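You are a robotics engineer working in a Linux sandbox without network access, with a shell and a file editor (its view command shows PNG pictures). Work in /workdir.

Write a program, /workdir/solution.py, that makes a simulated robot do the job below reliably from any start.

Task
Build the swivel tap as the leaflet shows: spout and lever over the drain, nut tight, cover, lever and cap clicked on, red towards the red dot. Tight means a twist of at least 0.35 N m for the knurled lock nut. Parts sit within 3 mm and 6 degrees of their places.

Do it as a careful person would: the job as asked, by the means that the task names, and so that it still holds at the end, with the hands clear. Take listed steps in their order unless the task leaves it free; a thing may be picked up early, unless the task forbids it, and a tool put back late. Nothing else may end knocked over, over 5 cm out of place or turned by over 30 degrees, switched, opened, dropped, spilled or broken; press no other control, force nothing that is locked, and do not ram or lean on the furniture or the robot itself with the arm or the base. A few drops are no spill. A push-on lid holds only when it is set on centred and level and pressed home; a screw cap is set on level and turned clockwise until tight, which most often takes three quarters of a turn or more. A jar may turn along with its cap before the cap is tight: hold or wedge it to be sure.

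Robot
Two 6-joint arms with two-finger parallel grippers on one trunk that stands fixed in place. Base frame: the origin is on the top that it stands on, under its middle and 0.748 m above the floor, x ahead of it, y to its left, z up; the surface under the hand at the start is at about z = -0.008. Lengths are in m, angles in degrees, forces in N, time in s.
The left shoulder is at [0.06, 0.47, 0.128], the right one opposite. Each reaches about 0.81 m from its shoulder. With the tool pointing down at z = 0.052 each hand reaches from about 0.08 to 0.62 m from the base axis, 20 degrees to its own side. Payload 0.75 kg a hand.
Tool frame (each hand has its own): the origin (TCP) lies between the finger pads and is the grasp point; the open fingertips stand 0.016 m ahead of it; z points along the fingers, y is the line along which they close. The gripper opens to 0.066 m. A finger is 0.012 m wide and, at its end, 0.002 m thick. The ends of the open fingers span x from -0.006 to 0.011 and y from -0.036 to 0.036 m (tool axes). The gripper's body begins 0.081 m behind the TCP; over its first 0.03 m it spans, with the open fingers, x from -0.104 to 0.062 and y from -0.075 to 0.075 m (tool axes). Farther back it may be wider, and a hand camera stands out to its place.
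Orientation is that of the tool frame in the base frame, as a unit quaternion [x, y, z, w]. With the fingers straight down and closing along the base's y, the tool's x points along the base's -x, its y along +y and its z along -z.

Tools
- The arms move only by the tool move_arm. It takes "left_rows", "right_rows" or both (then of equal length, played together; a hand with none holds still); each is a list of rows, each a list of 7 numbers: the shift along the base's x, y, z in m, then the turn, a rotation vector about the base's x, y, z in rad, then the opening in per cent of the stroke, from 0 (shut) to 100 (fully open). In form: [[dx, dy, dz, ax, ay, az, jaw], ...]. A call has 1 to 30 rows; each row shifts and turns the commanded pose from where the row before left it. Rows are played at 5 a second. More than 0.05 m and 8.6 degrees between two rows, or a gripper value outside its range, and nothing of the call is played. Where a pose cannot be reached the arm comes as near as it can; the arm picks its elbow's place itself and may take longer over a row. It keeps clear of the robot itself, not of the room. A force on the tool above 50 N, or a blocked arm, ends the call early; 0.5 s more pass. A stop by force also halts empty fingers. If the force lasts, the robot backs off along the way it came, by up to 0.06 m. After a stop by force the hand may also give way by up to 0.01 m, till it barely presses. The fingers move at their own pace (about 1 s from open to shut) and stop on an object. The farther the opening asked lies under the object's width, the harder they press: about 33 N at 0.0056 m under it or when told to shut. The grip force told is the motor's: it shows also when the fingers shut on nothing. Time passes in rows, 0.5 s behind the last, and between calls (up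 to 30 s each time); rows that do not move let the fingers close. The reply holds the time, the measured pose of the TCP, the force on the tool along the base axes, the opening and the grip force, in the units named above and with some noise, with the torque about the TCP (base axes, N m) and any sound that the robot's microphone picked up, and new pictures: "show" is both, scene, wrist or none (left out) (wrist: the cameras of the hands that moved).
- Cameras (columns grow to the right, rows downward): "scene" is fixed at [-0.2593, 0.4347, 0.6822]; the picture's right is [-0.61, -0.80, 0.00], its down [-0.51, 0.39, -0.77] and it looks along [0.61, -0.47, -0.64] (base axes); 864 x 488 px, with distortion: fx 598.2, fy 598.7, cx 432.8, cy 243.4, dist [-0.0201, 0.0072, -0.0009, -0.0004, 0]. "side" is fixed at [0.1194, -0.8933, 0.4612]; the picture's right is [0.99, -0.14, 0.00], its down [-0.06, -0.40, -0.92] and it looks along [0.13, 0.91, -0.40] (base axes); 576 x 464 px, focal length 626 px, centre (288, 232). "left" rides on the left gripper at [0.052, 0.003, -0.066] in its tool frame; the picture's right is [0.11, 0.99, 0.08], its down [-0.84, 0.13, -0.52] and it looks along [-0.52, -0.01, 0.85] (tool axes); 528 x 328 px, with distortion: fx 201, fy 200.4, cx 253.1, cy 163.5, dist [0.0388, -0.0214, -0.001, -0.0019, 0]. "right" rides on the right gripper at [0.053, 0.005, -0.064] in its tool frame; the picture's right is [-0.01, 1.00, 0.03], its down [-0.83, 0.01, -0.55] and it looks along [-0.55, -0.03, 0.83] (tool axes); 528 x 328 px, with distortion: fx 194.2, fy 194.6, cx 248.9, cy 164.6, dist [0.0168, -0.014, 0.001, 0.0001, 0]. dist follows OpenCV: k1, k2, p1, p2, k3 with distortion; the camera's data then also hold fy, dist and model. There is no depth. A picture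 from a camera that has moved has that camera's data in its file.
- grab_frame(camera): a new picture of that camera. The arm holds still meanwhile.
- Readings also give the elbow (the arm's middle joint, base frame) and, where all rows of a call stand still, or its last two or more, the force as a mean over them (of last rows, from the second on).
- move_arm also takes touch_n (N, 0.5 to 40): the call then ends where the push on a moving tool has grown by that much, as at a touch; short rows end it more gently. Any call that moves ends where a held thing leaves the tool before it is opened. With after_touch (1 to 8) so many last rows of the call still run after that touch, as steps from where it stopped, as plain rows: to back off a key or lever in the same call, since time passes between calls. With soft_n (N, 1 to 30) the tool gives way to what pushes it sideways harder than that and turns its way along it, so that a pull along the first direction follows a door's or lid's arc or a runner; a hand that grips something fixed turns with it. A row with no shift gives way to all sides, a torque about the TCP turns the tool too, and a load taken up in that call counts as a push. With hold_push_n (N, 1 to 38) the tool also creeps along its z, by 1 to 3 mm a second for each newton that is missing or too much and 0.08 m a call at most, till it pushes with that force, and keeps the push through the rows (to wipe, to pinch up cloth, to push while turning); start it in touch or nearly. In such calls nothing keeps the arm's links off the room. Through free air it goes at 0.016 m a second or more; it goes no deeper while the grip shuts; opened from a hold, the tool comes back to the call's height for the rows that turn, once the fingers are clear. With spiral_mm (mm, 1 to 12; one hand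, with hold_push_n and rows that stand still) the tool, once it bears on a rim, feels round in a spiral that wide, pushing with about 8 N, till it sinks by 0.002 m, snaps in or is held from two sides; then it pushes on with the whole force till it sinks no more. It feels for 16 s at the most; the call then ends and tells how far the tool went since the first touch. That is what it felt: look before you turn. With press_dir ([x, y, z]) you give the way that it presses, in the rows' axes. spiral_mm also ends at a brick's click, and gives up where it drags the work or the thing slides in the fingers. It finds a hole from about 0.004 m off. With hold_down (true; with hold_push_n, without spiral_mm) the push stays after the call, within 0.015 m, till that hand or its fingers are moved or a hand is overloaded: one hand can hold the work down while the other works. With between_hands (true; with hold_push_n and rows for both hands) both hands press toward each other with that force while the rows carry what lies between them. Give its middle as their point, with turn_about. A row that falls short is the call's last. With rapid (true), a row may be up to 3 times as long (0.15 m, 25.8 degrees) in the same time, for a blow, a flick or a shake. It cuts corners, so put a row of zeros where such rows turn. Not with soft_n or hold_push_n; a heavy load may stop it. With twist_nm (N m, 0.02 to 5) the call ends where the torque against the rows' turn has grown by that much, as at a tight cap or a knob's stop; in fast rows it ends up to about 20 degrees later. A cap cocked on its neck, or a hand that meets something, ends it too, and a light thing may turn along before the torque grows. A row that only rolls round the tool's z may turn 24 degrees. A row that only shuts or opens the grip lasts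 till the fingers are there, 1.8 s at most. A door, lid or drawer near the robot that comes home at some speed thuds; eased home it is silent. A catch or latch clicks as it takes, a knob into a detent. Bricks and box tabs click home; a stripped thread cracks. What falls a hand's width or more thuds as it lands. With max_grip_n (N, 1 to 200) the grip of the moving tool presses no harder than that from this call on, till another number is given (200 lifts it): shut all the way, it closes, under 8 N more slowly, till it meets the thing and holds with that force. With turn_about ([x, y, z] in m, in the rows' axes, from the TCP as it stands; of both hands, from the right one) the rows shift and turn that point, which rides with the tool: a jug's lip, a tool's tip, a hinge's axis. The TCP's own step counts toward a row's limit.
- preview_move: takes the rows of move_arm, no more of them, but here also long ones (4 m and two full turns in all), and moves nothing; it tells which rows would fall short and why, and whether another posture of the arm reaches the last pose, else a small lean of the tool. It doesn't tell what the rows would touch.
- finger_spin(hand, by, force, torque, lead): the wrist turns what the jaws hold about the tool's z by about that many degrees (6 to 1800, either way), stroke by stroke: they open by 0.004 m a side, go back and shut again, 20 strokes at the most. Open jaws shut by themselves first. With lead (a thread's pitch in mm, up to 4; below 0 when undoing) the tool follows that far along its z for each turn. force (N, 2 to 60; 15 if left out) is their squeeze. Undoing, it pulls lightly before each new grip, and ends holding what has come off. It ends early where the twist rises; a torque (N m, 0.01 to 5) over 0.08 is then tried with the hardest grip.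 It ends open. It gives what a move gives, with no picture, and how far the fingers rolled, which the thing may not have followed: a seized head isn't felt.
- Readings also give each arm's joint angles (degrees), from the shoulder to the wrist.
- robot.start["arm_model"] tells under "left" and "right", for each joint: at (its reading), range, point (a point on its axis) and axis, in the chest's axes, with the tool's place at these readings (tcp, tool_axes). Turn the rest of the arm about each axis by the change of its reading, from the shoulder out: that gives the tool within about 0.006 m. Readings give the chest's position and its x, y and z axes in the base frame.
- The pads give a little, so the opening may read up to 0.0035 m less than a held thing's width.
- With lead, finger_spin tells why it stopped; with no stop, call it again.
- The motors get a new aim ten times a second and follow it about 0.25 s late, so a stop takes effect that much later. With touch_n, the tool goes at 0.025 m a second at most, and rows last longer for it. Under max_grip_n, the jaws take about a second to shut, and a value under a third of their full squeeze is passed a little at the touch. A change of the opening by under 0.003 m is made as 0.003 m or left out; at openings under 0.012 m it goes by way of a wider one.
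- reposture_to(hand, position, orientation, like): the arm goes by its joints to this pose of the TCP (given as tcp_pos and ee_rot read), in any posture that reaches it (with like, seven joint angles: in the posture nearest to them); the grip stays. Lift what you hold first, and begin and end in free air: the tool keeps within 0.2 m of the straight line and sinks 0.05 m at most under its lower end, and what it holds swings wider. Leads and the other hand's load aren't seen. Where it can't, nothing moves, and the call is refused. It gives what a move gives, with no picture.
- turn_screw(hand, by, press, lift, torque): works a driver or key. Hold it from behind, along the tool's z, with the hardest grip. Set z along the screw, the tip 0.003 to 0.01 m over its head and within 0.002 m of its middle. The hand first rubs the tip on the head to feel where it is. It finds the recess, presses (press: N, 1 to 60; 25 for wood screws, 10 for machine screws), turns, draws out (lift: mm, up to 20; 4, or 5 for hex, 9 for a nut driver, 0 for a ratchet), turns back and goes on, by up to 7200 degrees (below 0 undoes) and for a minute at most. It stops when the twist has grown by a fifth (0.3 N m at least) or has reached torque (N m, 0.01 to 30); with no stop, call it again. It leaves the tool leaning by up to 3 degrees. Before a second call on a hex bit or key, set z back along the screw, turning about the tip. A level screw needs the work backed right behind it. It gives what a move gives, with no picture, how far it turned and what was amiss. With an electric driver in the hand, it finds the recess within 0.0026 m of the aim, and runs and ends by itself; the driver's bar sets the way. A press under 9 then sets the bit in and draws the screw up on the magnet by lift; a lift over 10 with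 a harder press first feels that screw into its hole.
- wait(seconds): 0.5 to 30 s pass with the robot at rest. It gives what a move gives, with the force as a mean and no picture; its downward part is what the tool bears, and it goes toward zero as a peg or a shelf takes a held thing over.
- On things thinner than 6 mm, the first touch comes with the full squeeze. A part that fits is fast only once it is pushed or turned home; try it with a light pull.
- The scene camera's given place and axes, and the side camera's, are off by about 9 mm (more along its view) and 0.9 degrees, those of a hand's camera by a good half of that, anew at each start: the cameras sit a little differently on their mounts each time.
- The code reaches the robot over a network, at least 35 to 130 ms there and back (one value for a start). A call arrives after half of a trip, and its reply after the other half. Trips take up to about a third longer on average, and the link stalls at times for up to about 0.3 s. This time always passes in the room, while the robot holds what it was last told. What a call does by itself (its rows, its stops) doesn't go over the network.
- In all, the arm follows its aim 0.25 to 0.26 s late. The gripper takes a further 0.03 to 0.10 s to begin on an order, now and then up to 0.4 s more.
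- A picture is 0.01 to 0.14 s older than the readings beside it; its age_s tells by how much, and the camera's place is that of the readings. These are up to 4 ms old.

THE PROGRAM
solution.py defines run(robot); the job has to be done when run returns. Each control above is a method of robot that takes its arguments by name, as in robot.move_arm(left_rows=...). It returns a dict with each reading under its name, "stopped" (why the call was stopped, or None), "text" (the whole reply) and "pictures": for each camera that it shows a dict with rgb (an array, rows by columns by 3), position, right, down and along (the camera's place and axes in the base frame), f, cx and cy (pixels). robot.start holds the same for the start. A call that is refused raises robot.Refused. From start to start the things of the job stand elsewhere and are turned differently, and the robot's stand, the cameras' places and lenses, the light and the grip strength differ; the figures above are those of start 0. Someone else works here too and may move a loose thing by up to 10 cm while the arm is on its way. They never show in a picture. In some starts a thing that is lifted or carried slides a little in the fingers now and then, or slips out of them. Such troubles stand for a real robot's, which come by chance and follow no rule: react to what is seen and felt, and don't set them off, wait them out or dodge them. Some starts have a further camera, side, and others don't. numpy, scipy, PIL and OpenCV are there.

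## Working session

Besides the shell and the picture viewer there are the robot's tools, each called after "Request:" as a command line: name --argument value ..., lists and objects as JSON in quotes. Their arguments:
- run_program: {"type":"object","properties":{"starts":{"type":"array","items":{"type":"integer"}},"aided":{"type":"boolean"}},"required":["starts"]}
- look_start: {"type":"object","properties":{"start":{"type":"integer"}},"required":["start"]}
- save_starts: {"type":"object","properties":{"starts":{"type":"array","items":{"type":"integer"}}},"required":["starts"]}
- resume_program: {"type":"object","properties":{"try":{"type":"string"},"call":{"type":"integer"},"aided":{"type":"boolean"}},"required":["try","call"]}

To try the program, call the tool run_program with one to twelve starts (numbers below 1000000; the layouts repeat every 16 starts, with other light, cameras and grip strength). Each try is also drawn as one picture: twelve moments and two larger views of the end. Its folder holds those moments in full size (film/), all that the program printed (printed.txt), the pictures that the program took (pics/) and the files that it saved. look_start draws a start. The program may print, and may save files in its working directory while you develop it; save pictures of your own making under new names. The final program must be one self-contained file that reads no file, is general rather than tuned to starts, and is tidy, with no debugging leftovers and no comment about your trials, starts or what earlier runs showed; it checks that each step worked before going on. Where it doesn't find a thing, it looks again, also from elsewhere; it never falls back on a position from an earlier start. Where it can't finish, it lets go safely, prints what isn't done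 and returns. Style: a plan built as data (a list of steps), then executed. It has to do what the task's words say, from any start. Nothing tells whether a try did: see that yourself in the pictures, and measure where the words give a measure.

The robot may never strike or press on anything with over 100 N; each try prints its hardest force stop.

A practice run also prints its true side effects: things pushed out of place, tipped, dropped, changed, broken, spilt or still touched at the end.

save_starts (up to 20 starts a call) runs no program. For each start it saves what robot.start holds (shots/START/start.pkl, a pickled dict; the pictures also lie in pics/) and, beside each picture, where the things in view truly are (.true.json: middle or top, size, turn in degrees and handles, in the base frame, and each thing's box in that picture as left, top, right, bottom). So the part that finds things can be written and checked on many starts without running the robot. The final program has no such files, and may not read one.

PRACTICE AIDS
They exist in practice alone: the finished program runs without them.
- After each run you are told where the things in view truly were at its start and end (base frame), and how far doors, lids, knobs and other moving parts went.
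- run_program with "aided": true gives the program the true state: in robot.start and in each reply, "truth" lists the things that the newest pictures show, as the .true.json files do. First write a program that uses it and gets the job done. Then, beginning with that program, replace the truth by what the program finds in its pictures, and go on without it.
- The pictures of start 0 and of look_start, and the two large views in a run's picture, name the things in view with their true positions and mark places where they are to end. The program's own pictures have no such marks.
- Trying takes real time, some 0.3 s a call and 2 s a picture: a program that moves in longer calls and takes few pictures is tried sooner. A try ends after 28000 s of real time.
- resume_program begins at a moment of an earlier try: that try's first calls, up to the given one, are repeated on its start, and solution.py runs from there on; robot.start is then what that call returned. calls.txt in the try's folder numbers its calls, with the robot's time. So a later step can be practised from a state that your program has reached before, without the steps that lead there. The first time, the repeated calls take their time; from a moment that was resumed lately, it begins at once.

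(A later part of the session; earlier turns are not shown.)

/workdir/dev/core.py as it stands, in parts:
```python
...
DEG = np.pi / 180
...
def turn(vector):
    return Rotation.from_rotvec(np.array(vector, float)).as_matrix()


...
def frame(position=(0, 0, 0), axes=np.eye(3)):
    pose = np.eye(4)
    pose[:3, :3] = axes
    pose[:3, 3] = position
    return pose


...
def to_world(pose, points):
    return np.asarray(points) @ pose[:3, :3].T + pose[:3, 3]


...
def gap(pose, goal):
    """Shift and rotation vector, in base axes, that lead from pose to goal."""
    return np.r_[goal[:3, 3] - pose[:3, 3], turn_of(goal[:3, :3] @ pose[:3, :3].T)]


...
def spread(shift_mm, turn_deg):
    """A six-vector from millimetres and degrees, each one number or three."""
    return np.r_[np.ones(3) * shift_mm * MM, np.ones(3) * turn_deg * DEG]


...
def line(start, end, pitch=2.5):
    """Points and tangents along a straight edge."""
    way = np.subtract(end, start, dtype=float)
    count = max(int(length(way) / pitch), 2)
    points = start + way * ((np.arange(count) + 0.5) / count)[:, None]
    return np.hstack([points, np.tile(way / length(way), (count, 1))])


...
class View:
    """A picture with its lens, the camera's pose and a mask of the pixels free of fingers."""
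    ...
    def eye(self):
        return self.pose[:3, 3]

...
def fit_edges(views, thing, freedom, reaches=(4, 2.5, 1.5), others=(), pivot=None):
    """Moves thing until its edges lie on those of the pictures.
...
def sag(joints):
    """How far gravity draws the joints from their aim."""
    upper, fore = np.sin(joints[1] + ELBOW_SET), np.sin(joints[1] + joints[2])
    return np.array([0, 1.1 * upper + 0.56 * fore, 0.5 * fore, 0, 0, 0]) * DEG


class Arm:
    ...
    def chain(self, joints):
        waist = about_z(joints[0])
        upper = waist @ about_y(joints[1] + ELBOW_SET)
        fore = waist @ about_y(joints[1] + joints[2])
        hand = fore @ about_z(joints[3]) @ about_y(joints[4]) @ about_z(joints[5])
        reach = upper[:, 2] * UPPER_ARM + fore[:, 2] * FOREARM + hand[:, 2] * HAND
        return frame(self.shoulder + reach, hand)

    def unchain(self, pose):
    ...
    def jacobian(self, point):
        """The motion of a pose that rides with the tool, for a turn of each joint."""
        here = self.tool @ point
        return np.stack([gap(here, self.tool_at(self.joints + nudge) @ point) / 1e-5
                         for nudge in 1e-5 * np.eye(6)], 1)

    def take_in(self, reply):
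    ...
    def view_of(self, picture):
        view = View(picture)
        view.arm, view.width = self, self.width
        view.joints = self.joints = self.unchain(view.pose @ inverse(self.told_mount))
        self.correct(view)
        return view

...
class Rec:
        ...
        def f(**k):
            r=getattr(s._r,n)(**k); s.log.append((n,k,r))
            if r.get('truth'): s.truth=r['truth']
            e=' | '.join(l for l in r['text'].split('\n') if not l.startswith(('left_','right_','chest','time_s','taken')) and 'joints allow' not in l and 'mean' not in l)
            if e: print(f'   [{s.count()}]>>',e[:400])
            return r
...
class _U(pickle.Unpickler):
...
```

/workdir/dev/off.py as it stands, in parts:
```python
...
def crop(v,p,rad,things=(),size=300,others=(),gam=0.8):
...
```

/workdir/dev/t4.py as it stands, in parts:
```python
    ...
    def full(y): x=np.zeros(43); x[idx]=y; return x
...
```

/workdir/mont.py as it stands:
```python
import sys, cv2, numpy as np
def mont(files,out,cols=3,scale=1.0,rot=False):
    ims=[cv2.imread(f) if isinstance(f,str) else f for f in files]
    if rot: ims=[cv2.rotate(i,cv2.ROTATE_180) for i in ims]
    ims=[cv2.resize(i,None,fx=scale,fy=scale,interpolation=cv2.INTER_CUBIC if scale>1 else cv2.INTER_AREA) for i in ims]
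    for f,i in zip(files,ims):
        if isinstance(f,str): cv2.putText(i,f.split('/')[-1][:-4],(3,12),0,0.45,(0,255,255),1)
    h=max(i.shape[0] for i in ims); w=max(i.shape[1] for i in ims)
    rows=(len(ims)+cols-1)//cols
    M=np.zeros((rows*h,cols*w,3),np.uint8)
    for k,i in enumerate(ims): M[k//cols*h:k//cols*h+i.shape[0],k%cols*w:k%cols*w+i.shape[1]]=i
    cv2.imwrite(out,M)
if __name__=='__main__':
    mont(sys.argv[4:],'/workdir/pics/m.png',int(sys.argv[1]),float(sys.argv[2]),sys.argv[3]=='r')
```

```bash
cd /workdir && head -95 runs/010_start10/printed.txt | sed 's/ T\[.*//' | cut -c1-150; tail -3 runs/010_start10/calls.txt
```

```text
8 [0.3288 0.0356 0.0015] 0.0009271170825979571
[67] init slide ring [-2.0 0.7 -0.2 | -0.0 -0.0 -0.0] 0.68/2691 lean 0.1 true-est [ 2. -1. -0.] yaw 0 tilt 0
[67] init spout [-1.4 1.7 -0.5 | 0.0 0.2 0.3] 0.62/3252 lean 0.2 true-est [ 1. -2.  0.] yaw -0 tilt 0
[67] init slide ring [-3.5 0.8 0.2 | -0.0 0.0 0.0] 0.65/2551 lean 0.0 true-est [ 3. -1. -0.] yaw -0 tilt 0
[67] init cartridge [1.7 1.9 0.0 | -0.0 -0.0 2.4] 0.67/2057 lean 0.1 true-est [-2. -2. -0.] yaw -2 tilt 0
[67] init lock nut [0.2 2.9 -0.5 | -0.0 -0.1 -0.0] 0.79/2607 lean 0.1 true-est [-0. -3.  0.] yaw 0 tilt 0
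[67] init cover [0.8 3.3 0.6 | 0.1 -0.0 -0.0] 0.63/1685 lean 0.1 true-est [-1. -3. -1.] yaw 0 tilt 0
[67] init lever [1.0 3.5 -1.8 | -0.3 -0.1 0.1] 0.70/1781 lean 0.3 true-est [-1. -3.  2.] yaw -0 tilt 0
[67] init cap [1.0 3.1 1.1 | -0.0 -0.0 0.9] 0.67/869 lean 0.0 true-est [-1. -3. -1.] yaw -1 tilt 0
checkpoint 67 0
== slide ring left 1.3392683718778586 True
[69] measure slide ring [0.6 0.4 -0.0 | 0.0 -0.0 0.0] 0.92/182 lean 0.1 true-est [ 1. -1. -0.] yaw 0 tilt 0
[71] measure slide ring [-0.1 0.1 0.1 | -0.1 -0.0 -0.0] 0.91/181 lean 0.1 true-est [ 1. -1. -0.] yaw 0 tilt 0
[75] pick gap [0.1 -0.8 0.2 | -0.1 -0.0 0.1]
[76] closed l w48.2 g11 F[-2.  1. -0.]
[78] load slide ring [0.1 0.5 0.5 | 0.3 0.3 0.3] 0.89/159 lean 0.1 true-est [  1.  -1. -27.] yaw -0 tilt 0
[81] load slide ring [0.1 -0.2 -2.5 | -3.8 0.7 -0.3] 0.92/161 lean 3.7 true-est [-144.  184. -116.] yaw -0 tilt 0
[81] tap plate [1.3 -1.4 1.3 | 0.0 -0.1 0.1] 0.90/259 lean 0.1 
[83] over [0.2 0.4 -66.1 | 0.2 -0.0 0.1] l w48.0 g12 F[-2.  4. -1.]
[84] load slide ring [-0.0 0.1 -0.1 | 0.1 -0.1 0.2] 0.93/161 lean 0.0 true-est [-144.  186. -110.] yaw -0 tilt 0
[84] tap plate [1.0 -1.6 1.3 | 0.0 -0.1 0.1] 0.91/257 lean 0.1 
[85] down 0.0537 [-0.4 1.2 -55.3 | 0.5 0.3 0.1] l w48.2 g12 F[ 1. -1.  2.]
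[86] down 0.0457 [-0.3 1.0 -51.5 | 0.5 0.3 0.0] l w48.0 g11 F[ 0. -0. 10.]
[87] down 0.0377 [-0.2 0.8 -44.3 | 0.6 0.4 -0.1] l w48.0 g11 F[ 0. -2. 12.]
[88] down 0.0297 [-0.3 0.7 -44.1 | 1.0 0.8 -0.1] l w48.2 g12 F[-1.  2. 18.]
[89] down 0.0217 [-0.2 0.8 -43.6 | 1.3 0.8 -0.1] l w48.2 g12 F[-6.  9. 20.]
[90] down 0.0137 [0.0 1.4 -14.5 | 0.2 0.2 0.0] l w48.2 g12 F[ 0. -1.  2.]
[91] down 0.00565 [0.1 1.6 -9.1 | -0.0 0.2 -0.1] l w48.2 g12 F[-1.  1.  6.]
[92] down -0.00235 [-0.1 1.5 2.0 | 0.1 0.2 -0.1] l w48.2 g12 F[ 0. -1.  2.]
[93] down -0.0103 [-0.3 1.5 4.4 | 0.2 0.3 -0.2] l w48.2 g12 F[ 2. -2. 13.]
[94] down -0.0183 [-0.3 1.6 4.4 | 0.6 0.4 -0.0] l w48.2 g12 F[-3.  2. 19.]
[96] load slide ring [0.1 1.6 -0.3 | 5.1 -0.8 0.2] 0.41/73 lean 4.8 true-est [-144.  186.  -40.] yaw -0 tilt 0
[96] tap plate [1.1 -1.4 1.1 | -0.1 -0.0 0.1] 0.89/232 lean 0.1 
[99] after slide ring [1.2 -0.5 -1.0 | 0.7 0.7 0.0] 0.82/100 lean 1.0 true-est [-144.  185.  -42.] yaw -0 tilt 0
checkpoint 99 1
== spout left 1.3036323332135584 True
[103] measure spout [-0.4 -0.6 1.4 | -0.1 -0.1 0.2] 0.80/171 lean 0.1 true-est [ 2. -1. -1.] yaw -1 tilt 0
[105] measure spout [0.1 0.0 0.1 | -0.1 0.1 -0.2] 0.75/171 lean 0.1 true-est [ 2. -1. -1.] yaw -0 tilt 0
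[108] pick gap [-0.4 1.0 0.6 | 0.2 0.1 0.1]
[109] closed l w48.3 g31 F[-2.  0.  0.]
[111] load spout [0.3 -0.3 0.2 | -0.0 -0.1 -1.2] 0.75/137 lean 0.7 true-est [  3.  -1. -20.] yaw 1 tilt 0
[113] load spout [-0.4 0.1 -0.3 | -0.0 0.1 0.0] 0.76/137 lean 0.4 true-est [ 138.  157. -120.] yaw 11 tilt 0
[113] tap plate [1.7 -0.9 1.6 | -0.0 0.0 0.0] 0.82/166 lean 0.1 
[119] over [-0.3 0.1 -58.4 | 0.2 -0.1 -0.0] l w48.3 g31 F[ 1. -2. -2.]
[120] load spout [0.2 -0.1 0.1 | -0.1 -0.0 -0.0] 0.81/137 lean 0.4 true-est [ 136.  157. -111.] yaw 11 tilt 0
[120] tap plate [1.4 -1.3 1.5 | -0.0 -0.0 -0.0] 0.87/138 lean 0.0 
[121] down 0.0462 [-0.8 0.4 -54.4 | 0.7 0.4 -0.1] l w48.3 g30 F[ 2. -2. 12.]
[122] down 0.0382 [-1.0 0.5 -54.2 | 0.9 0.5 0.0] l w48.3 g31 F[-1.  2. 16.]
[123] down 0.0302 [-3.1 1.2 -51.4 | 1.6 1.1 -0.1] l w48.3 g31 F[ 0.  3. 19.]
[124] down 0.0222 [-0.3 0.7 -26.2 | 0.3 0.3 -0.1] l w48.3 g31 F[ 1. -0.  4.]
[125] down 0.0142 [-0.3 0.7 -25.6 | 0.5 0.4 -0.1] l w48.3 g31 F[-2.  1. 14.]
[126] down 0.00624 [0.4 0.7 -6.7 | -0.2 -0.1 0.0] l w48.3 g31 F[-1.  0. -0.]
[127] down -0.00176 [0.3 0.9 2.1 | -0.1 -0.1 -0.1] l w48.3 g31 F[-0. -0. -0.]
[128] down -0.00976 [0.2 0.9 3.5 | 0.1 0.3 -0.1] l w48.3 g31 F[ 3. -2. 12.]
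[129] down -0.0178 [0.1 0.9 3.4 | 0.4 0.4 -0.1] l w48.3 g31 F[-3.  4. 16.]
[131] load spout [-0.1 -0.1 2.5 | 0.0 0.1 0.6] 0.79/77 lean 0.3 true-est [136. 158. -51.] yaw 10 tilt 0
[131] tap plate [1.2 -1.3 0.9 | 0.0 -0.0 0.0] 0.89/142 lean 0.0 
[134] after spout [0.9 -1.9 0.7 | -1.1 -1.4 1.4] 0.81/122 lean 1.8 true-est [136. 158. -51.] yaw 9 tilt 0
checkpoint 134 2
== slide ring left 0.7062190672088556 True
[137] measure slide ring [3.6 1.1 0.7 | 0.0 -0.0 -0.0] 0.01/183 lean 0.0 true-est [-0. -2. -1.] yaw -0 tilt 0
[139] measure slide ring [0.3 -1.7 2.7 | 0.0 -0.0 0.0] 0.03/181 lean 0.0 true-est [-0. -0. -4.] yaw -0 tilt 0
[146] pick gap [-0.1 -0.6 0.2 | -0.1 -0.2 -0.2]
[147] closed l w0.0 g18 F[ 2. -0. -2.]
[149] load slide ring [-0.0 0.0 -0.0 | -0.0 -0.0 0.0] 0.01/111 lean 0.4 true-est [ -0.   0. -29.] yaw 0 tilt 0
[152] load slide ring [-0.1 -1.3 0.8 | -2.5 0.2 0.2] 0.40/110 lean 2.8 true-est [-141.  187. -120.] yaw 0 tilt 0
[152] tap plate [0.9 -1.3 1.3 | -0.0 -0.2 0.0] 0.84/171 lean 0.2 
[158] over [-0.5 0.6 -18.9 | -0.1 -0.0 -0.2] l w0.0 g18 F[ 1. -2. -0.]
[159] load slide ring [-0.2 -0.4 -0.2 | 0.5 0.2 -0.6] 0.36/112 lean 0.7 true-est [-144.  186. -107.] yaw 0 tilt 0
[159] tap plate [0.8 -1.3 1.5 | 0.1 -0.1 0.0] 0.84/186 lean 0.1 
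[160] down 0.00915 [0.4 0.5 -2.1 | -0.4 -0.1 0.1] l w0.0 g18 F[ 5. -9.  1.]
[161] down 0.00115 [0.2 0.7 1.7 | -0.1 0.0 0.1] l w0.0 g18 F[ 1. -5.  2.]
[162] down -0.00685 [-0.5 2.1 4.4 | 0.6 0.5 0.1] l w0.0 g18 F[ 4. -7.  6.]
[163] down -0.0148 [-0.6 2.2 4.3 | 0.9 0.6 0.1] l w0.0 g18 F[ 2. -2. 13.]
[164] down -0.0228 [-0.8 2.4 4.4 | 1.3 1.0 0.0] l w0.0 g18 F[-1.  2. 18.]
[166] load slide ring [-1.1 3.5 -2.5 | 5.0 -0.4 -1.2] 0.56/89 lean 3.9 true-est [-143.  184.  -82.] yaw 0 tilt 0
[166] tap plate [1.3 -1.3 1.3 | -0.0 -0.1 0.0] 0.88/162 lean 0.1 
[169] after slide ring [-0.1 -0.4 -1.0 | -1.6 -0.1 0.0] 0.52/102 lean 1.6 true-est [-143.  185.  -86.] yaw 0 tilt 0
checkpoint 169 3
== cartridge right 4.389132427402728 True
[173] measure cartridge [-0.2 -0.9 0.4 | 0.0 0.2 -1.6] 0.77/180 lean 0.2 true-est [-1. -1. -1.] yaw -1 tilt 0
[175] measure cartridge [0.2 0.2 -0.5 | 0.2 0.1 6.3] 0.78/178 lean 0.2 true-est [-2. -1. -0.] yaw -7 tilt 0
[182] pick gap [0.5 0.1 -0.3 | -0.1 0.0 -0.1]
[183] closed r w18.1 g31 F[ 1.  1. -1.]
[185] load cartridge [0.0 -0.2 -1.4 | -0.7 0.3 -1.5] 0.77/111 lean 0.8 true-est [-2. -1.  1.] yaw -6 tilt 0
[188] load cartridge [0.5 0.5 -0.9 | 0.8 -0.8 -2.4] 0.64/111 lean 1.1 true-est [-1. -5. -1.] yaw -4 tilt 1
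[188] tap plate [2.1 2.6 2.1 | -0.2 0.0 0.1] 0.88/147 lean 0.2 
[191] over [0.4 -0.6 -32.1 | -0.0 -0.1 -0.2] r w18.1 g31 F[ 2.  2. -0.]
[192] load cartridge [0.2 -0.3 -0.6 | -0.1 -0.5 -1.0] 0.58/112 lean 0.4 true-est [-1. -5. -0.] yaw -3 tilt 2
[192] tap plate [2.3 2.8 2.0 | -0.0 -0.0 0.1] 0.81/143 lean 0.0 
[193] down 0.0221 [-0.2 -0.4 -26.3 | -0.1 0.5 0.6] r w18.1 g31 F[ 5. 11.  5.]
[194] down 0.0141 [-0.3 -0.8 -25.7 | -0.5 0.6 0.4] r w18.1 g31 F[4. 7. 9.]
[195] down 0.00613 [-1.2 -1.0 -24.3 | -1.2 1.1 0.4] r w18.2 g31 F[ 3.  6. 12.]
[196] down -0.00187 [-1.6 -1.6 -22.6 | -1.7 1.2 0.3] r w18.2 g31 F[-1.  1. 15.]
[197] down -0.00987 [-1.9 -1.8 -16.6 | -2.1 1.4 0.2] r w18.2 g31 F[ 1.  1. 16.]
201 381.2 s move_arm
202 383.1 s move_arm
203 383.2 s grab_frame
```

View /workdir/runs/010_start10/film.png

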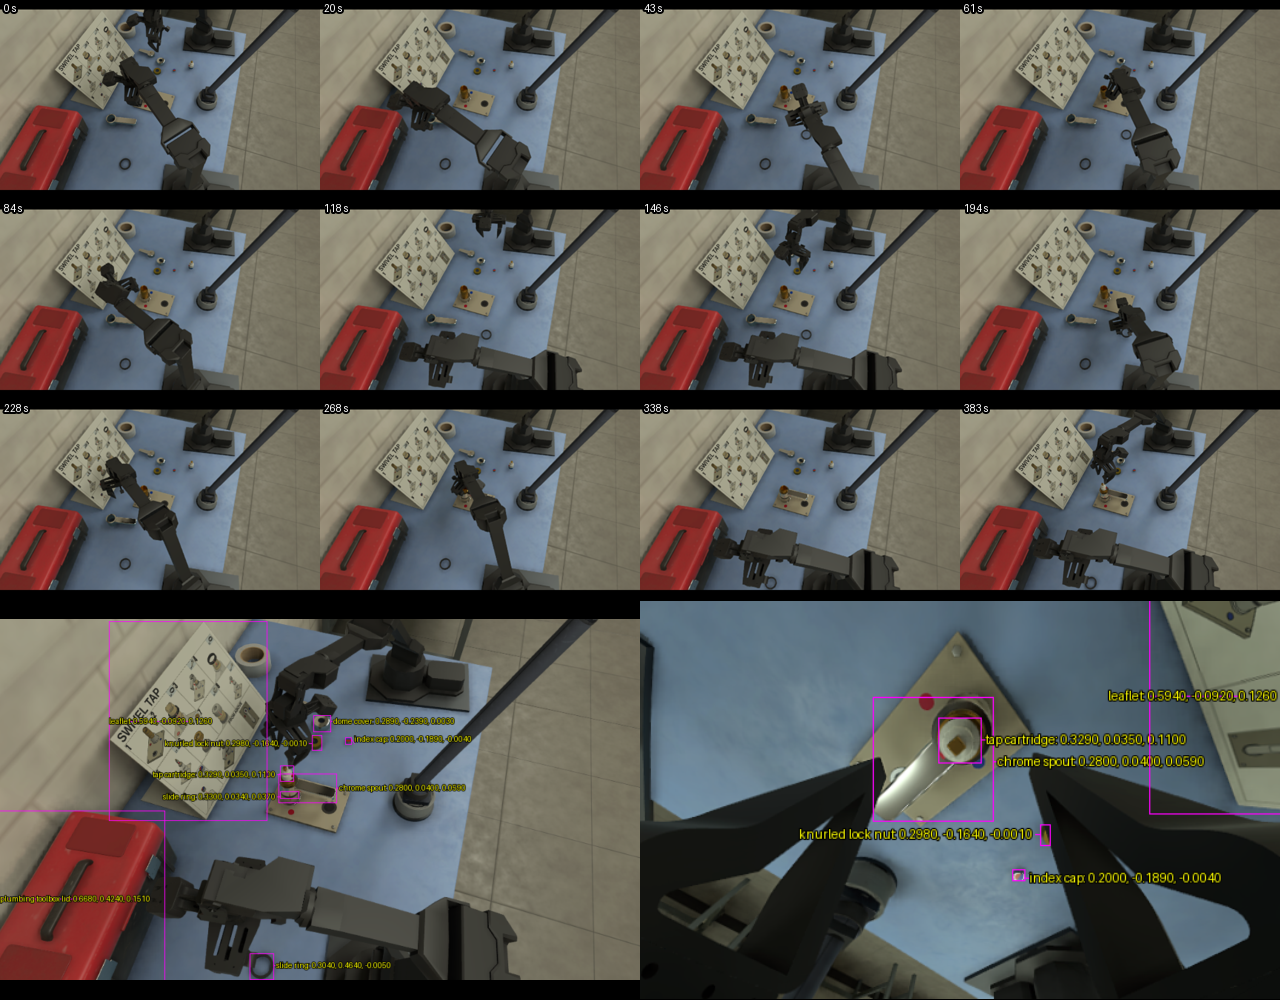

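```bash
cd /workdir && cat >> dev/off.py <<'EOF'
def load_cp(path):
    import core
    core.REC=None
    return core._U(open(path,'rb')).load()
def rec(run): return pickle.load(open(f'/workdir/runs/{run}/rec.pkl','rb'))
def view_at(cell,log,i):
    n,k,r=log[i]; name=k.get('camera') or list(r['pictures'])[0]
    import core
    if name in('scene','side'): return core.View(r['pictures'][name])
    a=cell.arms[name=='right']; j=i
    while f'{name}_width' not in log[j][2]: j-=1
    a.take_in(log[j][2]); return a.view_of(r['pictures'][name])
EOF
cat > dev/t17.py <<'EOF'
from off import *
from core import *
c=load_cp('/workdir/runs/010_start10/cp_67.pkl')[0]; L=rec('010_start10'); ims=[]
for i in (84,96,99,120,131,134,175,185,192,200):
    v=view_at(c,L,i); f=fit_edges([v],c.plate,spread(1.5,.1),(4,2.5,1.5))
    ims.append(crop(v,to_world(v.arm.tool,[0.003,0,0.025]),0.045,[f.thing],size=340))
mont(ims,'/workdir/pics/m.png',5)
EOF
cd dev; python3 t17.py
```

```text
(no output)
```

View /workdir/pics/m.png

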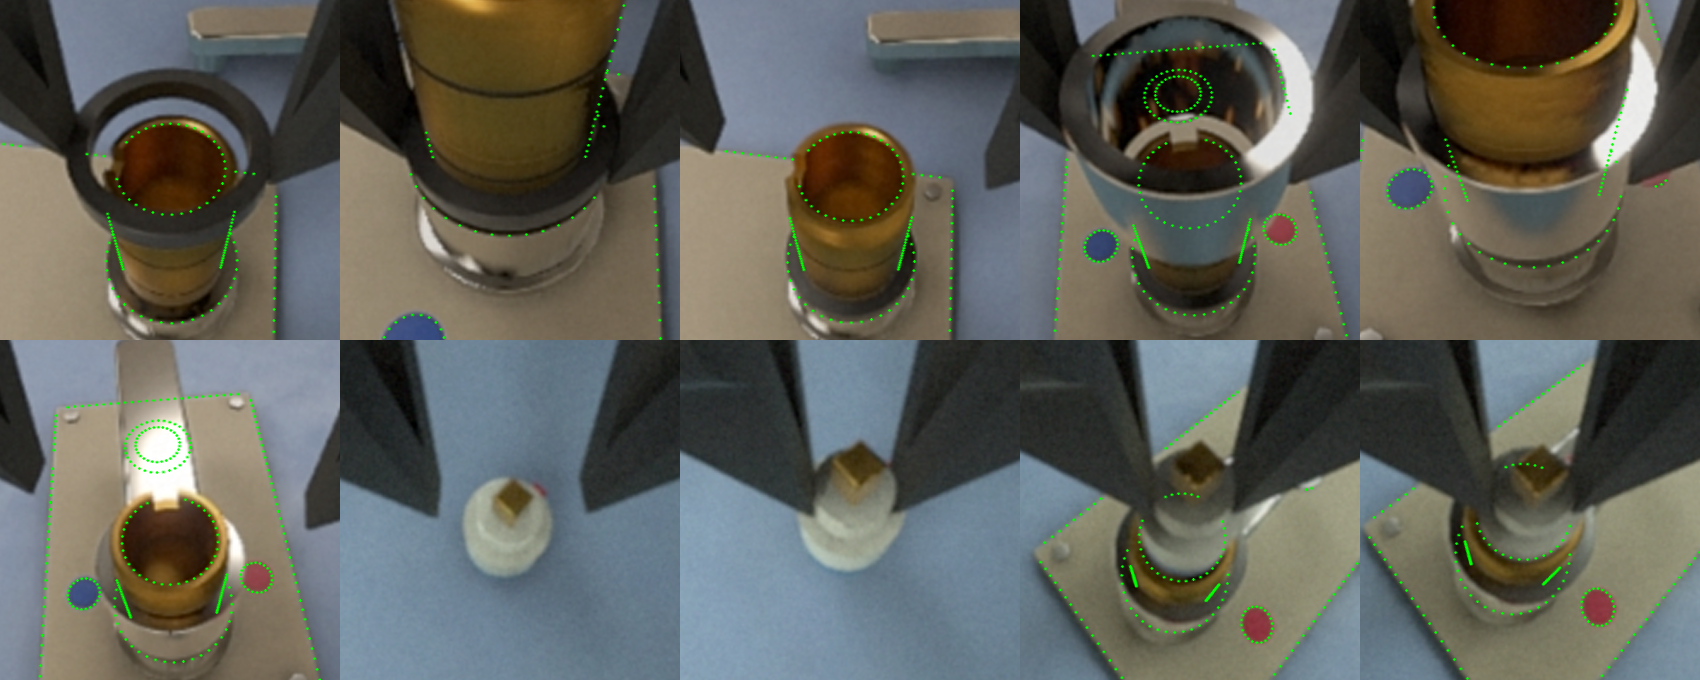

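```bash
cd /workdir/dev && cat > t18.py <<'EOF'
from off import *
from core import *
c=load_cp('/workdir/runs/010_start10/cp_67.pkl')[0]; L=rec('010_start10')
for a in c.arms:
    a.offsets=a.offsets*0; a.take_in(L[0][2]); cmd=a.tool; D=[]
    for i,(n,k,r) in enumerate(L):
        if n=='move_arm' and f'{a.name}_rows' in k:
            for row in k[f'{a.name}_rows']: cmd=frame(cmd[:3,3]+row[:3],turn(row[3:6])@cmd[:3,:3])
            a.take_in(r); tau=-a.jacobian(np.eye(4)).T@np.r_[a.force,a.torque]
            D.append((i,(a.unchain(cmd)-a.joints+sag(a.joints))/DEG,tau,a.joints/DEG))
    X=np.array([d[1] for d in D]); Y=np.array([d[2] for d in D])
    for j in range(6):
        p=np.polyfit(X[:,j],Y[:,j],1); dx,dy=np.diff(X[:,j]),np.diff(Y[:,j]); k=dx@dy/(dx@dx)
        print(a.name,j,'K',p.round(3),'res',np.std(Y[:,j]-np.polyval(p,X[:,j])).round(3),'diffK',k.round(3),(dy@dy/(dx@dy)).round(3),'res',np.std(dy-k*dx).round(3),'sd',X[:,j].std().round(2),Y[:,j].std().round(2))
    for d in D:
        if 119<=d[0]<=130 or 189<=d[0]<=199: print(d[0],d[1].round(2),d[2].round(2),d[3].round(2))
print(L[129][2]['text'])
EOF
python3 t18.py
```

```text
left 0 K [0.013 0.046] res 0.307 diffK -0.014 -86.451 res 0.42 sd 0.5 0.31
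left 1 K [ 2.748 -1.084] res 2.39 diffK 3.544 5.931 res 2.282 sd 0.86 3.37
left 2 K [ 0.828 -0.353] res 1.852 diffK 1.741 6.459 res 1.898 sd 0.94 2.01
left 3 K [ 0.022 -0.022] res 0.154 diffK 0.036 1.823 res 0.194 sd 1.0 0.16
left 4 K [0.216 0.307] res 0.79 diffK 0.403 4.613 res 1.002 sd 1.06 0.82
left 5 K [-0.005 -0.019] res 0.059 diffK -0.002 -4.119 res 0.066 sd 0.87 0.06
119 [-0.05 -0.45  2.27 -0.38 -2.69 -0.06] [-0.06 -0.91 -0.02 -0.08  0.54 -0.04] [-59.9   32.76  61.02   3.94  85.41 145.02]
121 [-0.08  0.84  2.69 -0.36 -3.08 -0.03] [-0.46  5.83  3.97 -0.27  0.31 -0.09] [-59.97  32.33  62.56   4.14  83.67 144.83]
122 [-0.12  1.31  3.41 -0.29 -4.01 -0.16] [-0.15  7.7   3.94 -0.14 -0.72 -0.13] [-59.93  32.14  62.92   4.07  83.24 144.97]
123 [-0.23  1.99  3.25 -0.41 -3.63 -0.15] [-0.86  9.37  4.92 -0.36 -0.61 -0.19] [-59.82  31.77  64.11   4.2   81.53 144.97]
124 [ 0.04  0.59  2.4  -0.46 -2.93  0.11] [-0.12  2.1   1.4  -0.29  0.25 -0.05] [-60.09  33.53  65.92   4.25  79.52 144.72]
125 [ 0.01  1.17  2.85 -0.4  -3.7   0.11] [ 0.47  7.25  3.9  -0.24 -0.24 -0.01] [-60.06  33.33  66.39   4.18  79.01 144.73]
126 [ 0.08  0.16  2.51 -0.39 -3.15  0.09] [ 0.53 -0.11 -0.25  0.05 -0.13 -0.04] [-60.13  34.77  67.58   4.18  77.2  144.76]
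127 [ 0.06  0.19  2.32 -0.34 -2.91  0.17] [ 0.17  0.01  0.06 -0.13  0.08 -0.07] [-60.11  35.18  68.57   4.12  75.71 144.69]
128 [ 0.14  0.83  2.48 -0.53 -3.41  0.35] [-0.88  6.04  3.97 -0.68  0.15  0.  ] [-60.18  35.01  69.16   4.32  74.98 144.52]
129 [ 0.14  1.6   2.73 -0.56 -4.11  0.28] [ 0.24  7.2   2.59 -0.24 -1.63  0.08] [-60.18  34.75  69.61   4.34  74.47 144.6 ]
130 [ 0.01 -0.3   2.07 -0.42 -3.08  0.04] [ 0.13 -1.15 -0.67 -0.09  0.01  0.  ] [-60.21  34.9   69.34   4.41  74.83 144.57]
right 0 K [0.02 0.02] res 0.299 diffK 0.118 5.515 res 0.417 sd 0.64 0.3
right 1 K [0.37  0.444] res 2.749 diffK 1.291 4.146 res 1.752 sd 1.16 2.78
right 2 K [ 0.346 -0.454] res 1.959 diffK 0.2 15.377 res 1.591 sd 1.83 2.06
right 3 K [0.048 0.035] res 0.164 diffK 0.015 2.505 res 0.186 sd 1.13 0.17
right 4 K [0.064 0.034] res 0.93 diffK 0.05 14.07 res 0.832 sd 1.55 0.94
right 5 K [ 0.013 -0.018] res 0.048 diffK 0.006 0.79 res 0.058 sd 0.86 0.05
189 [-0.45 -1.13  4.63  0.88 -4.55 -0.11] [-0.3  -1.91 -3.04 -0.25 -2.51 -0.02] [  64.67   44.67   36.22   -8.52   93.39 -157.28]
190 [-0.6  -1.3   4.62  0.9  -4.28 -0.14] [-0.25 -0.64 -0.89 -0.15 -0.68 -0.05] [  64.76   45.     35.96   -8.52   93.49 -157.3 ]
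191 [-0.53 -1.34  4.52  0.82 -4.08  0.01] [ 0.35 -0.24  0.28  0.11  0.52 -0.02] [  64.57   45.04   35.91   -8.43   93.56 -157.48]
193 [-0.71 -1.62  5.21  1.19 -4.61 -0.69] [-0.48  2.69  3.48  0.04  2.43 -0.09] [  64.53   44.54   37.84   -8.39   91.94 -157.66]
194 [-0.66 -1.13  5.67  1.07 -5.13 -0.47] [ 0.    5.05  4.08  0.24  1.58 -0.05] [  64.49   43.91   39.16   -8.28   90.83 -157.86]
195 [-0.65 -0.01  4.78  1.18 -4.56 -0.53] [-0.    6.35  4.57  0.36  1.27 -0.01] [  64.47   42.72   41.69   -8.41   88.67 -157.77]
196 [-0.56  0.62  4.87  0.96 -4.73 -0.36] [-0.58  8.22  4.73  0.18  0.29 -0.11] [  64.38   42.15   43.12   -8.21   87.32 -157.91]
197 [-0.53  1.67  3.63  0.93 -3.87 -0.34] [ 0.14  8.7   5.19  0.46  0.5  -0.04] [  64.35   41.37   45.73   -8.19   85.   -157.9 ]
198 [-0.58  2.45  3.74  1.08 -4.08 -0.37] [-0.14 11.29  5.63  0.41 -0.51  0.04] [  64.4    41.08   46.89   -8.36   83.81 -157.85]
199 [-0.52 -0.77  3.61  0.67 -3.81 -0.25] [ 0.11 -1.13 -1.33 -0.21 -0.81 -0.05] [  64.42   41.2    46.72   -8.36   83.86 -157.84]
time_s: 267.5
left_tcp_pos: [0.3286, 0.0303, 0.0667]
left_ee_rot: [0.974, -0.224, 0.034, -0.017]
left_wrist_force: [-3.4, 4.2, 15.8]
left_wrist_torque: [0.65, 0.1, 0.13]
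left_width: 0.0483
left_finger_force: 31.3
left_joint angles: [60.2, 34.9, 0.0, 69.4, -4.3, 74.6, -144.6]
left_elbow: [0.1699, 0.279, 0.34]
right_tcp_pos: [0.2697, -0.4577, 0.2819]
right_ee_rot: [-0.003, 1.0, 0.0, 0.003]
right_wrist_force: [-1.0, 0.8, 1.1]
right_wrist_torque: [0.02, 0.05, -0.05]
right_width: 0.0659
right_finger_force: 0.1
right_joint angles: [3.5, -27.3, 0.0, 105.9, -0.1, 101.2, 3.1]
right_elbow: [-0.0249, -0.475, 0.422]
left joints allow a turn about the tool's z of: [30.0, -320.0]
chest position: [-0.0002, -0.0, 0.128]
chest axes: [[1.0, 0.0, 0.0002], [0.0, 1.0, 0.0], [-0.0002, 0.0, 1.0]]
```

```bash
cd /workdir/dev && cat > t19.py <<'EOF'
from off import *
from core import *
c=load_cp('/workdir/runs/010_start10/cp_67.pkl')[0]; L=rec('010_start10')
im=np.full((800,1400,3),255,np.uint8)
for ai,a in enumerate(c.arms):
    a.offsets=a.offsets*0; a.take_in(L[0][2]); cmd=a.tool; D=[]
    for i,(n,k,r) in enumerate(L):
        if n=='move_arm':
            for row in k.get(f'{a.name}_rows',[]): cmd=frame(cmd[:3,3]+row[:3],turn(row[3:6])@cmd[:3,:3])
            a.take_in(r); D.append(np.r_[i,gap(a.chain(a.joints-sag(a.joints)),cmd)/spread(1,0.2)])
    D=np.array(D)
    for y in range(-20,21,5): cv2.line(im,(0,200+400*ai-y*9),(1400,200+400*ai-y*9),(220,220,220) if y else (0,0,0))
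    for j,col in enumerate([(0,0,255),(0,160,0),(255,0,0),(180,180,255),(150,230,150),(255,190,190)]):
        cv2.polylines(im,[np.c_[D[:,0]*6.8,200+400*ai-9*D[:,j+1]].astype(np.int32)],False,col,1,cv2.LINE_AA)
for x in range(0,204,10): cv2.putText(im,str(x),(int(x*6.8),400),0,.4,(0,0,0))
cv2.imwrite('../pics/m.png',im)
EOF
python3 t19.py
```

```text
(no output)
```

View /workdir/pics/m.png

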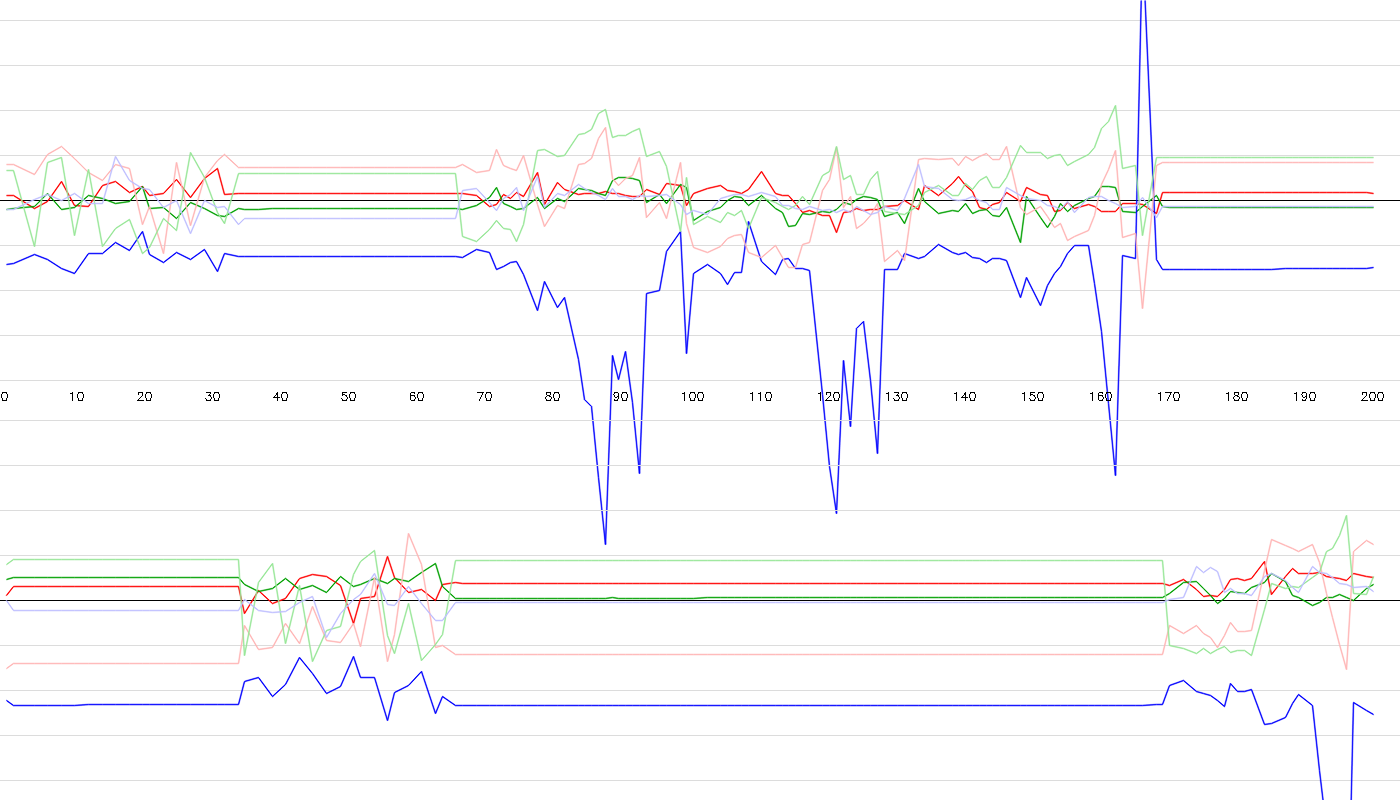

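```bash
cd /workdir/dev && sed -i 's/cmd=a.tool; D=\[\]/cmd=a.chain(a.joints-sag(a.joints)); D=[]/; s/^print(L.129.*//; s/,d\[3\].round(2))/)/; s/119<=d\[0\]<=130/85<=d[0]<=95 or 119<=d[0]<=130/' t18.py && python3 t18.py
```

```text
left 0 K [0.681 0.053] res 0.285 diffK 0.87 6.691 res 0.392 sd 0.17 0.31
left 1 K [ 3.433 -0.33 ] res 1.884 diffK 3.947 6.428 res 2.234 sd 0.81 3.37
left 2 K [2.91  1.047] res 1.336 diffK 3.322 5.353 res 1.368 sd 0.52 2.01
left 3 K [ 0.112 -0.024] res 0.153 diffK 0.202 3.539 res 0.191 sd 0.28 0.16
left 4 K [ 0.605 -0.1  ] res 0.769 diffK 0.76 4.858 res 0.963 sd 0.48 0.82
left 5 K [ 0.091 -0.021] res 0.053 diffK 0.084 0.563 res 0.061 sd 0.28 0.06
85 [-0.06  1.14 -0.12  0.46  0.43 -0.37] [-0.03  1.01  0.83 -0.02  0.2   0.01]
86 [-0.05  1.32  0.41  0.46 -0.26 -0.36] [-0.12  5.14  2.88 -0.14 -0.19 -0.1 ]
87 [-0.04  1.53  0.21  0.43 -0.16 -0.25] [ 0.52  6.2   3.9   0.07  0.23 -0.08]
88 [-0.02  2.34  0.3   0.33 -0.5  -0.2 ] [ 0.11  8.94  4.5  -0.14 -0.73 -0.14]
89 [-0.03  2.88  0.8   0.4  -1.3  -0.24] [ 0.36 10.03  3.08  0.01 -2.54 -0.12]
90 [ 0.04  0.86  0.28  0.36 -0.02 -0.27] [ 0.23  1.19  0.86 -0.    0.1  -0.07]
91 [ 0.1   0.85  0.81  0.27 -0.69 -0.09] [ 0.12  3.09  1.32 -0.01 -0.46 -0.04]
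92 [ 0.05  0.81  0.28  0.33  0.01 -0.08] [ 0.17  1.17  0.92 -0.02  0.19 -0.05]
93 [ 0.05  1.22  0.64  0.31 -0.66 -0.09] [-0.27  6.61  4.01 -0.12  0.04 -0.17]
94 [-0.02  2.05  0.75  0.47 -1.19 -0.37] [ 0.61  9.06  3.98  0.21 -1.26 -0.16]
95 [-0.03  0.32 -0.11  0.33 -0.09 -0.19] [ 0.35  2.53  1.79  0.18  0.19 -0.08]
119 [-0.19  0.49 -0.91 -0.05  0.87 -0.08] [-0.06 -0.91 -0.02 -0.08  0.54 -0.04]
121 [-0.22  1.65 -0.28 -0.04  0.39 -0.07] [-0.46  5.83  3.97 -0.27  0.31 -0.09]
122 [-0.26  2.06  0.54  0.03 -0.57 -0.2 ] [-0.15  7.7   3.94 -0.14 -0.72 -0.13]
123 [-0.37  2.68  0.47 -0.1  -0.22 -0.21] [-0.86  9.37  4.92 -0.36 -0.61 -0.19]
124 [-0.11  1.23 -0.29 -0.15  0.45  0.04] [-0.12  2.1   1.4  -0.29  0.25 -0.05]
125 [-0.13  1.75  0.23 -0.08 -0.36  0.03] [ 0.47  7.25  3.9  -0.24 -0.24 -0.01]
126 [-0.07  0.69 -0.03 -0.08  0.17  0.01] [ 0.53 -0.11 -0.25  0.05 -0.13 -0.04]
127 [-0.09  0.67 -0.14 -0.03  0.39  0.08] [ 0.17  0.01  0.06 -0.13  0.08 -0.07]
128 [-0.01  1.26  0.09 -0.22 -0.14  0.24] [-0.88  6.04  3.97 -0.68  0.15  0.  ]
129 [-0.01  1.99  0.4  -0.24 -0.85  0.16] [ 0.24  7.2   2.59 -0.24 -1.63  0.08]
130 [-0.13  0.18 -0.41 -0.12  0.23 -0.06] [ 0.13 -1.15 -0.67 -0.09  0.01  0.  ]
right 0 K [0.383 0.093] res 0.285 diffK 0.279 7.771 res 0.414 sd 0.24 0.3
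right 1 K [2.897 0.688] res 1.843 diffK 2.045 4.845 res 1.606 sd 0.72 2.78
right 2 K [ 2.834 -0.155] res 1.468 diffK 1.138 7.794 res 1.481 sd 0.51 2.06
right 3 K [0.032 0.016] res 0.172 diffK 0.153 2.038 res 0.179 sd 0.26 0.17
right 4 K [-0.691 -0.082] res 0.901 diffK -0.011 -261.676 res 0.833 sd 0.36 0.94
right 5 K [0.062 0.005] res 0.045 diffK 0.042 0.466 res 0.055 sd 0.34 0.05
189 [-0.07  0.36 -0.33 -0.19  0.21 -0.25] [-0.3  -1.91 -3.04 -0.25 -2.51 -0.02]
190 [-0.22  0.22 -0.38 -0.17  0.49 -0.28] [-0.25 -0.64 -0.89 -0.15 -0.68 -0.05]
191 [-0.15  0.19 -0.52 -0.25  0.72 -0.15] [ 0.35 -0.24  0.28  0.11  0.52 -0.02]
193 [-0.32 -0.4   0.78  0.11 -0.11 -0.73] [-0.48  2.69  3.48  0.04  2.43 -0.09]
194 [-0.27 -0.11  1.61  0.   -0.82 -0.45] [ 0.    5.05  4.08  0.24  1.58 -0.05]
195 [-0.26  0.85  1.04  0.13 -0.38 -0.46] [-0.    6.35  4.57  0.36  1.27 -0.01]
196 [-0.17  1.33  1.4  -0.08 -0.68 -0.24] [-0.58  8.22  4.73  0.18  0.29 -0.11]
197 [-0.14  2.24  0.41 -0.11  0.07 -0.18] [ 0.14  8.7   5.19  0.46  0.5  -0.04]
198 [-0.19  2.89  0.76  0.05 -0.25 -0.17] [-0.14 11.29  5.63  0.41 -0.51  0.04]
199 [-0.12 -0.1   0.2  -0.38  0.22 -0.1 ] [ 0.11 -1.13 -1.33 -0.21 -0.81 -0.05]
```

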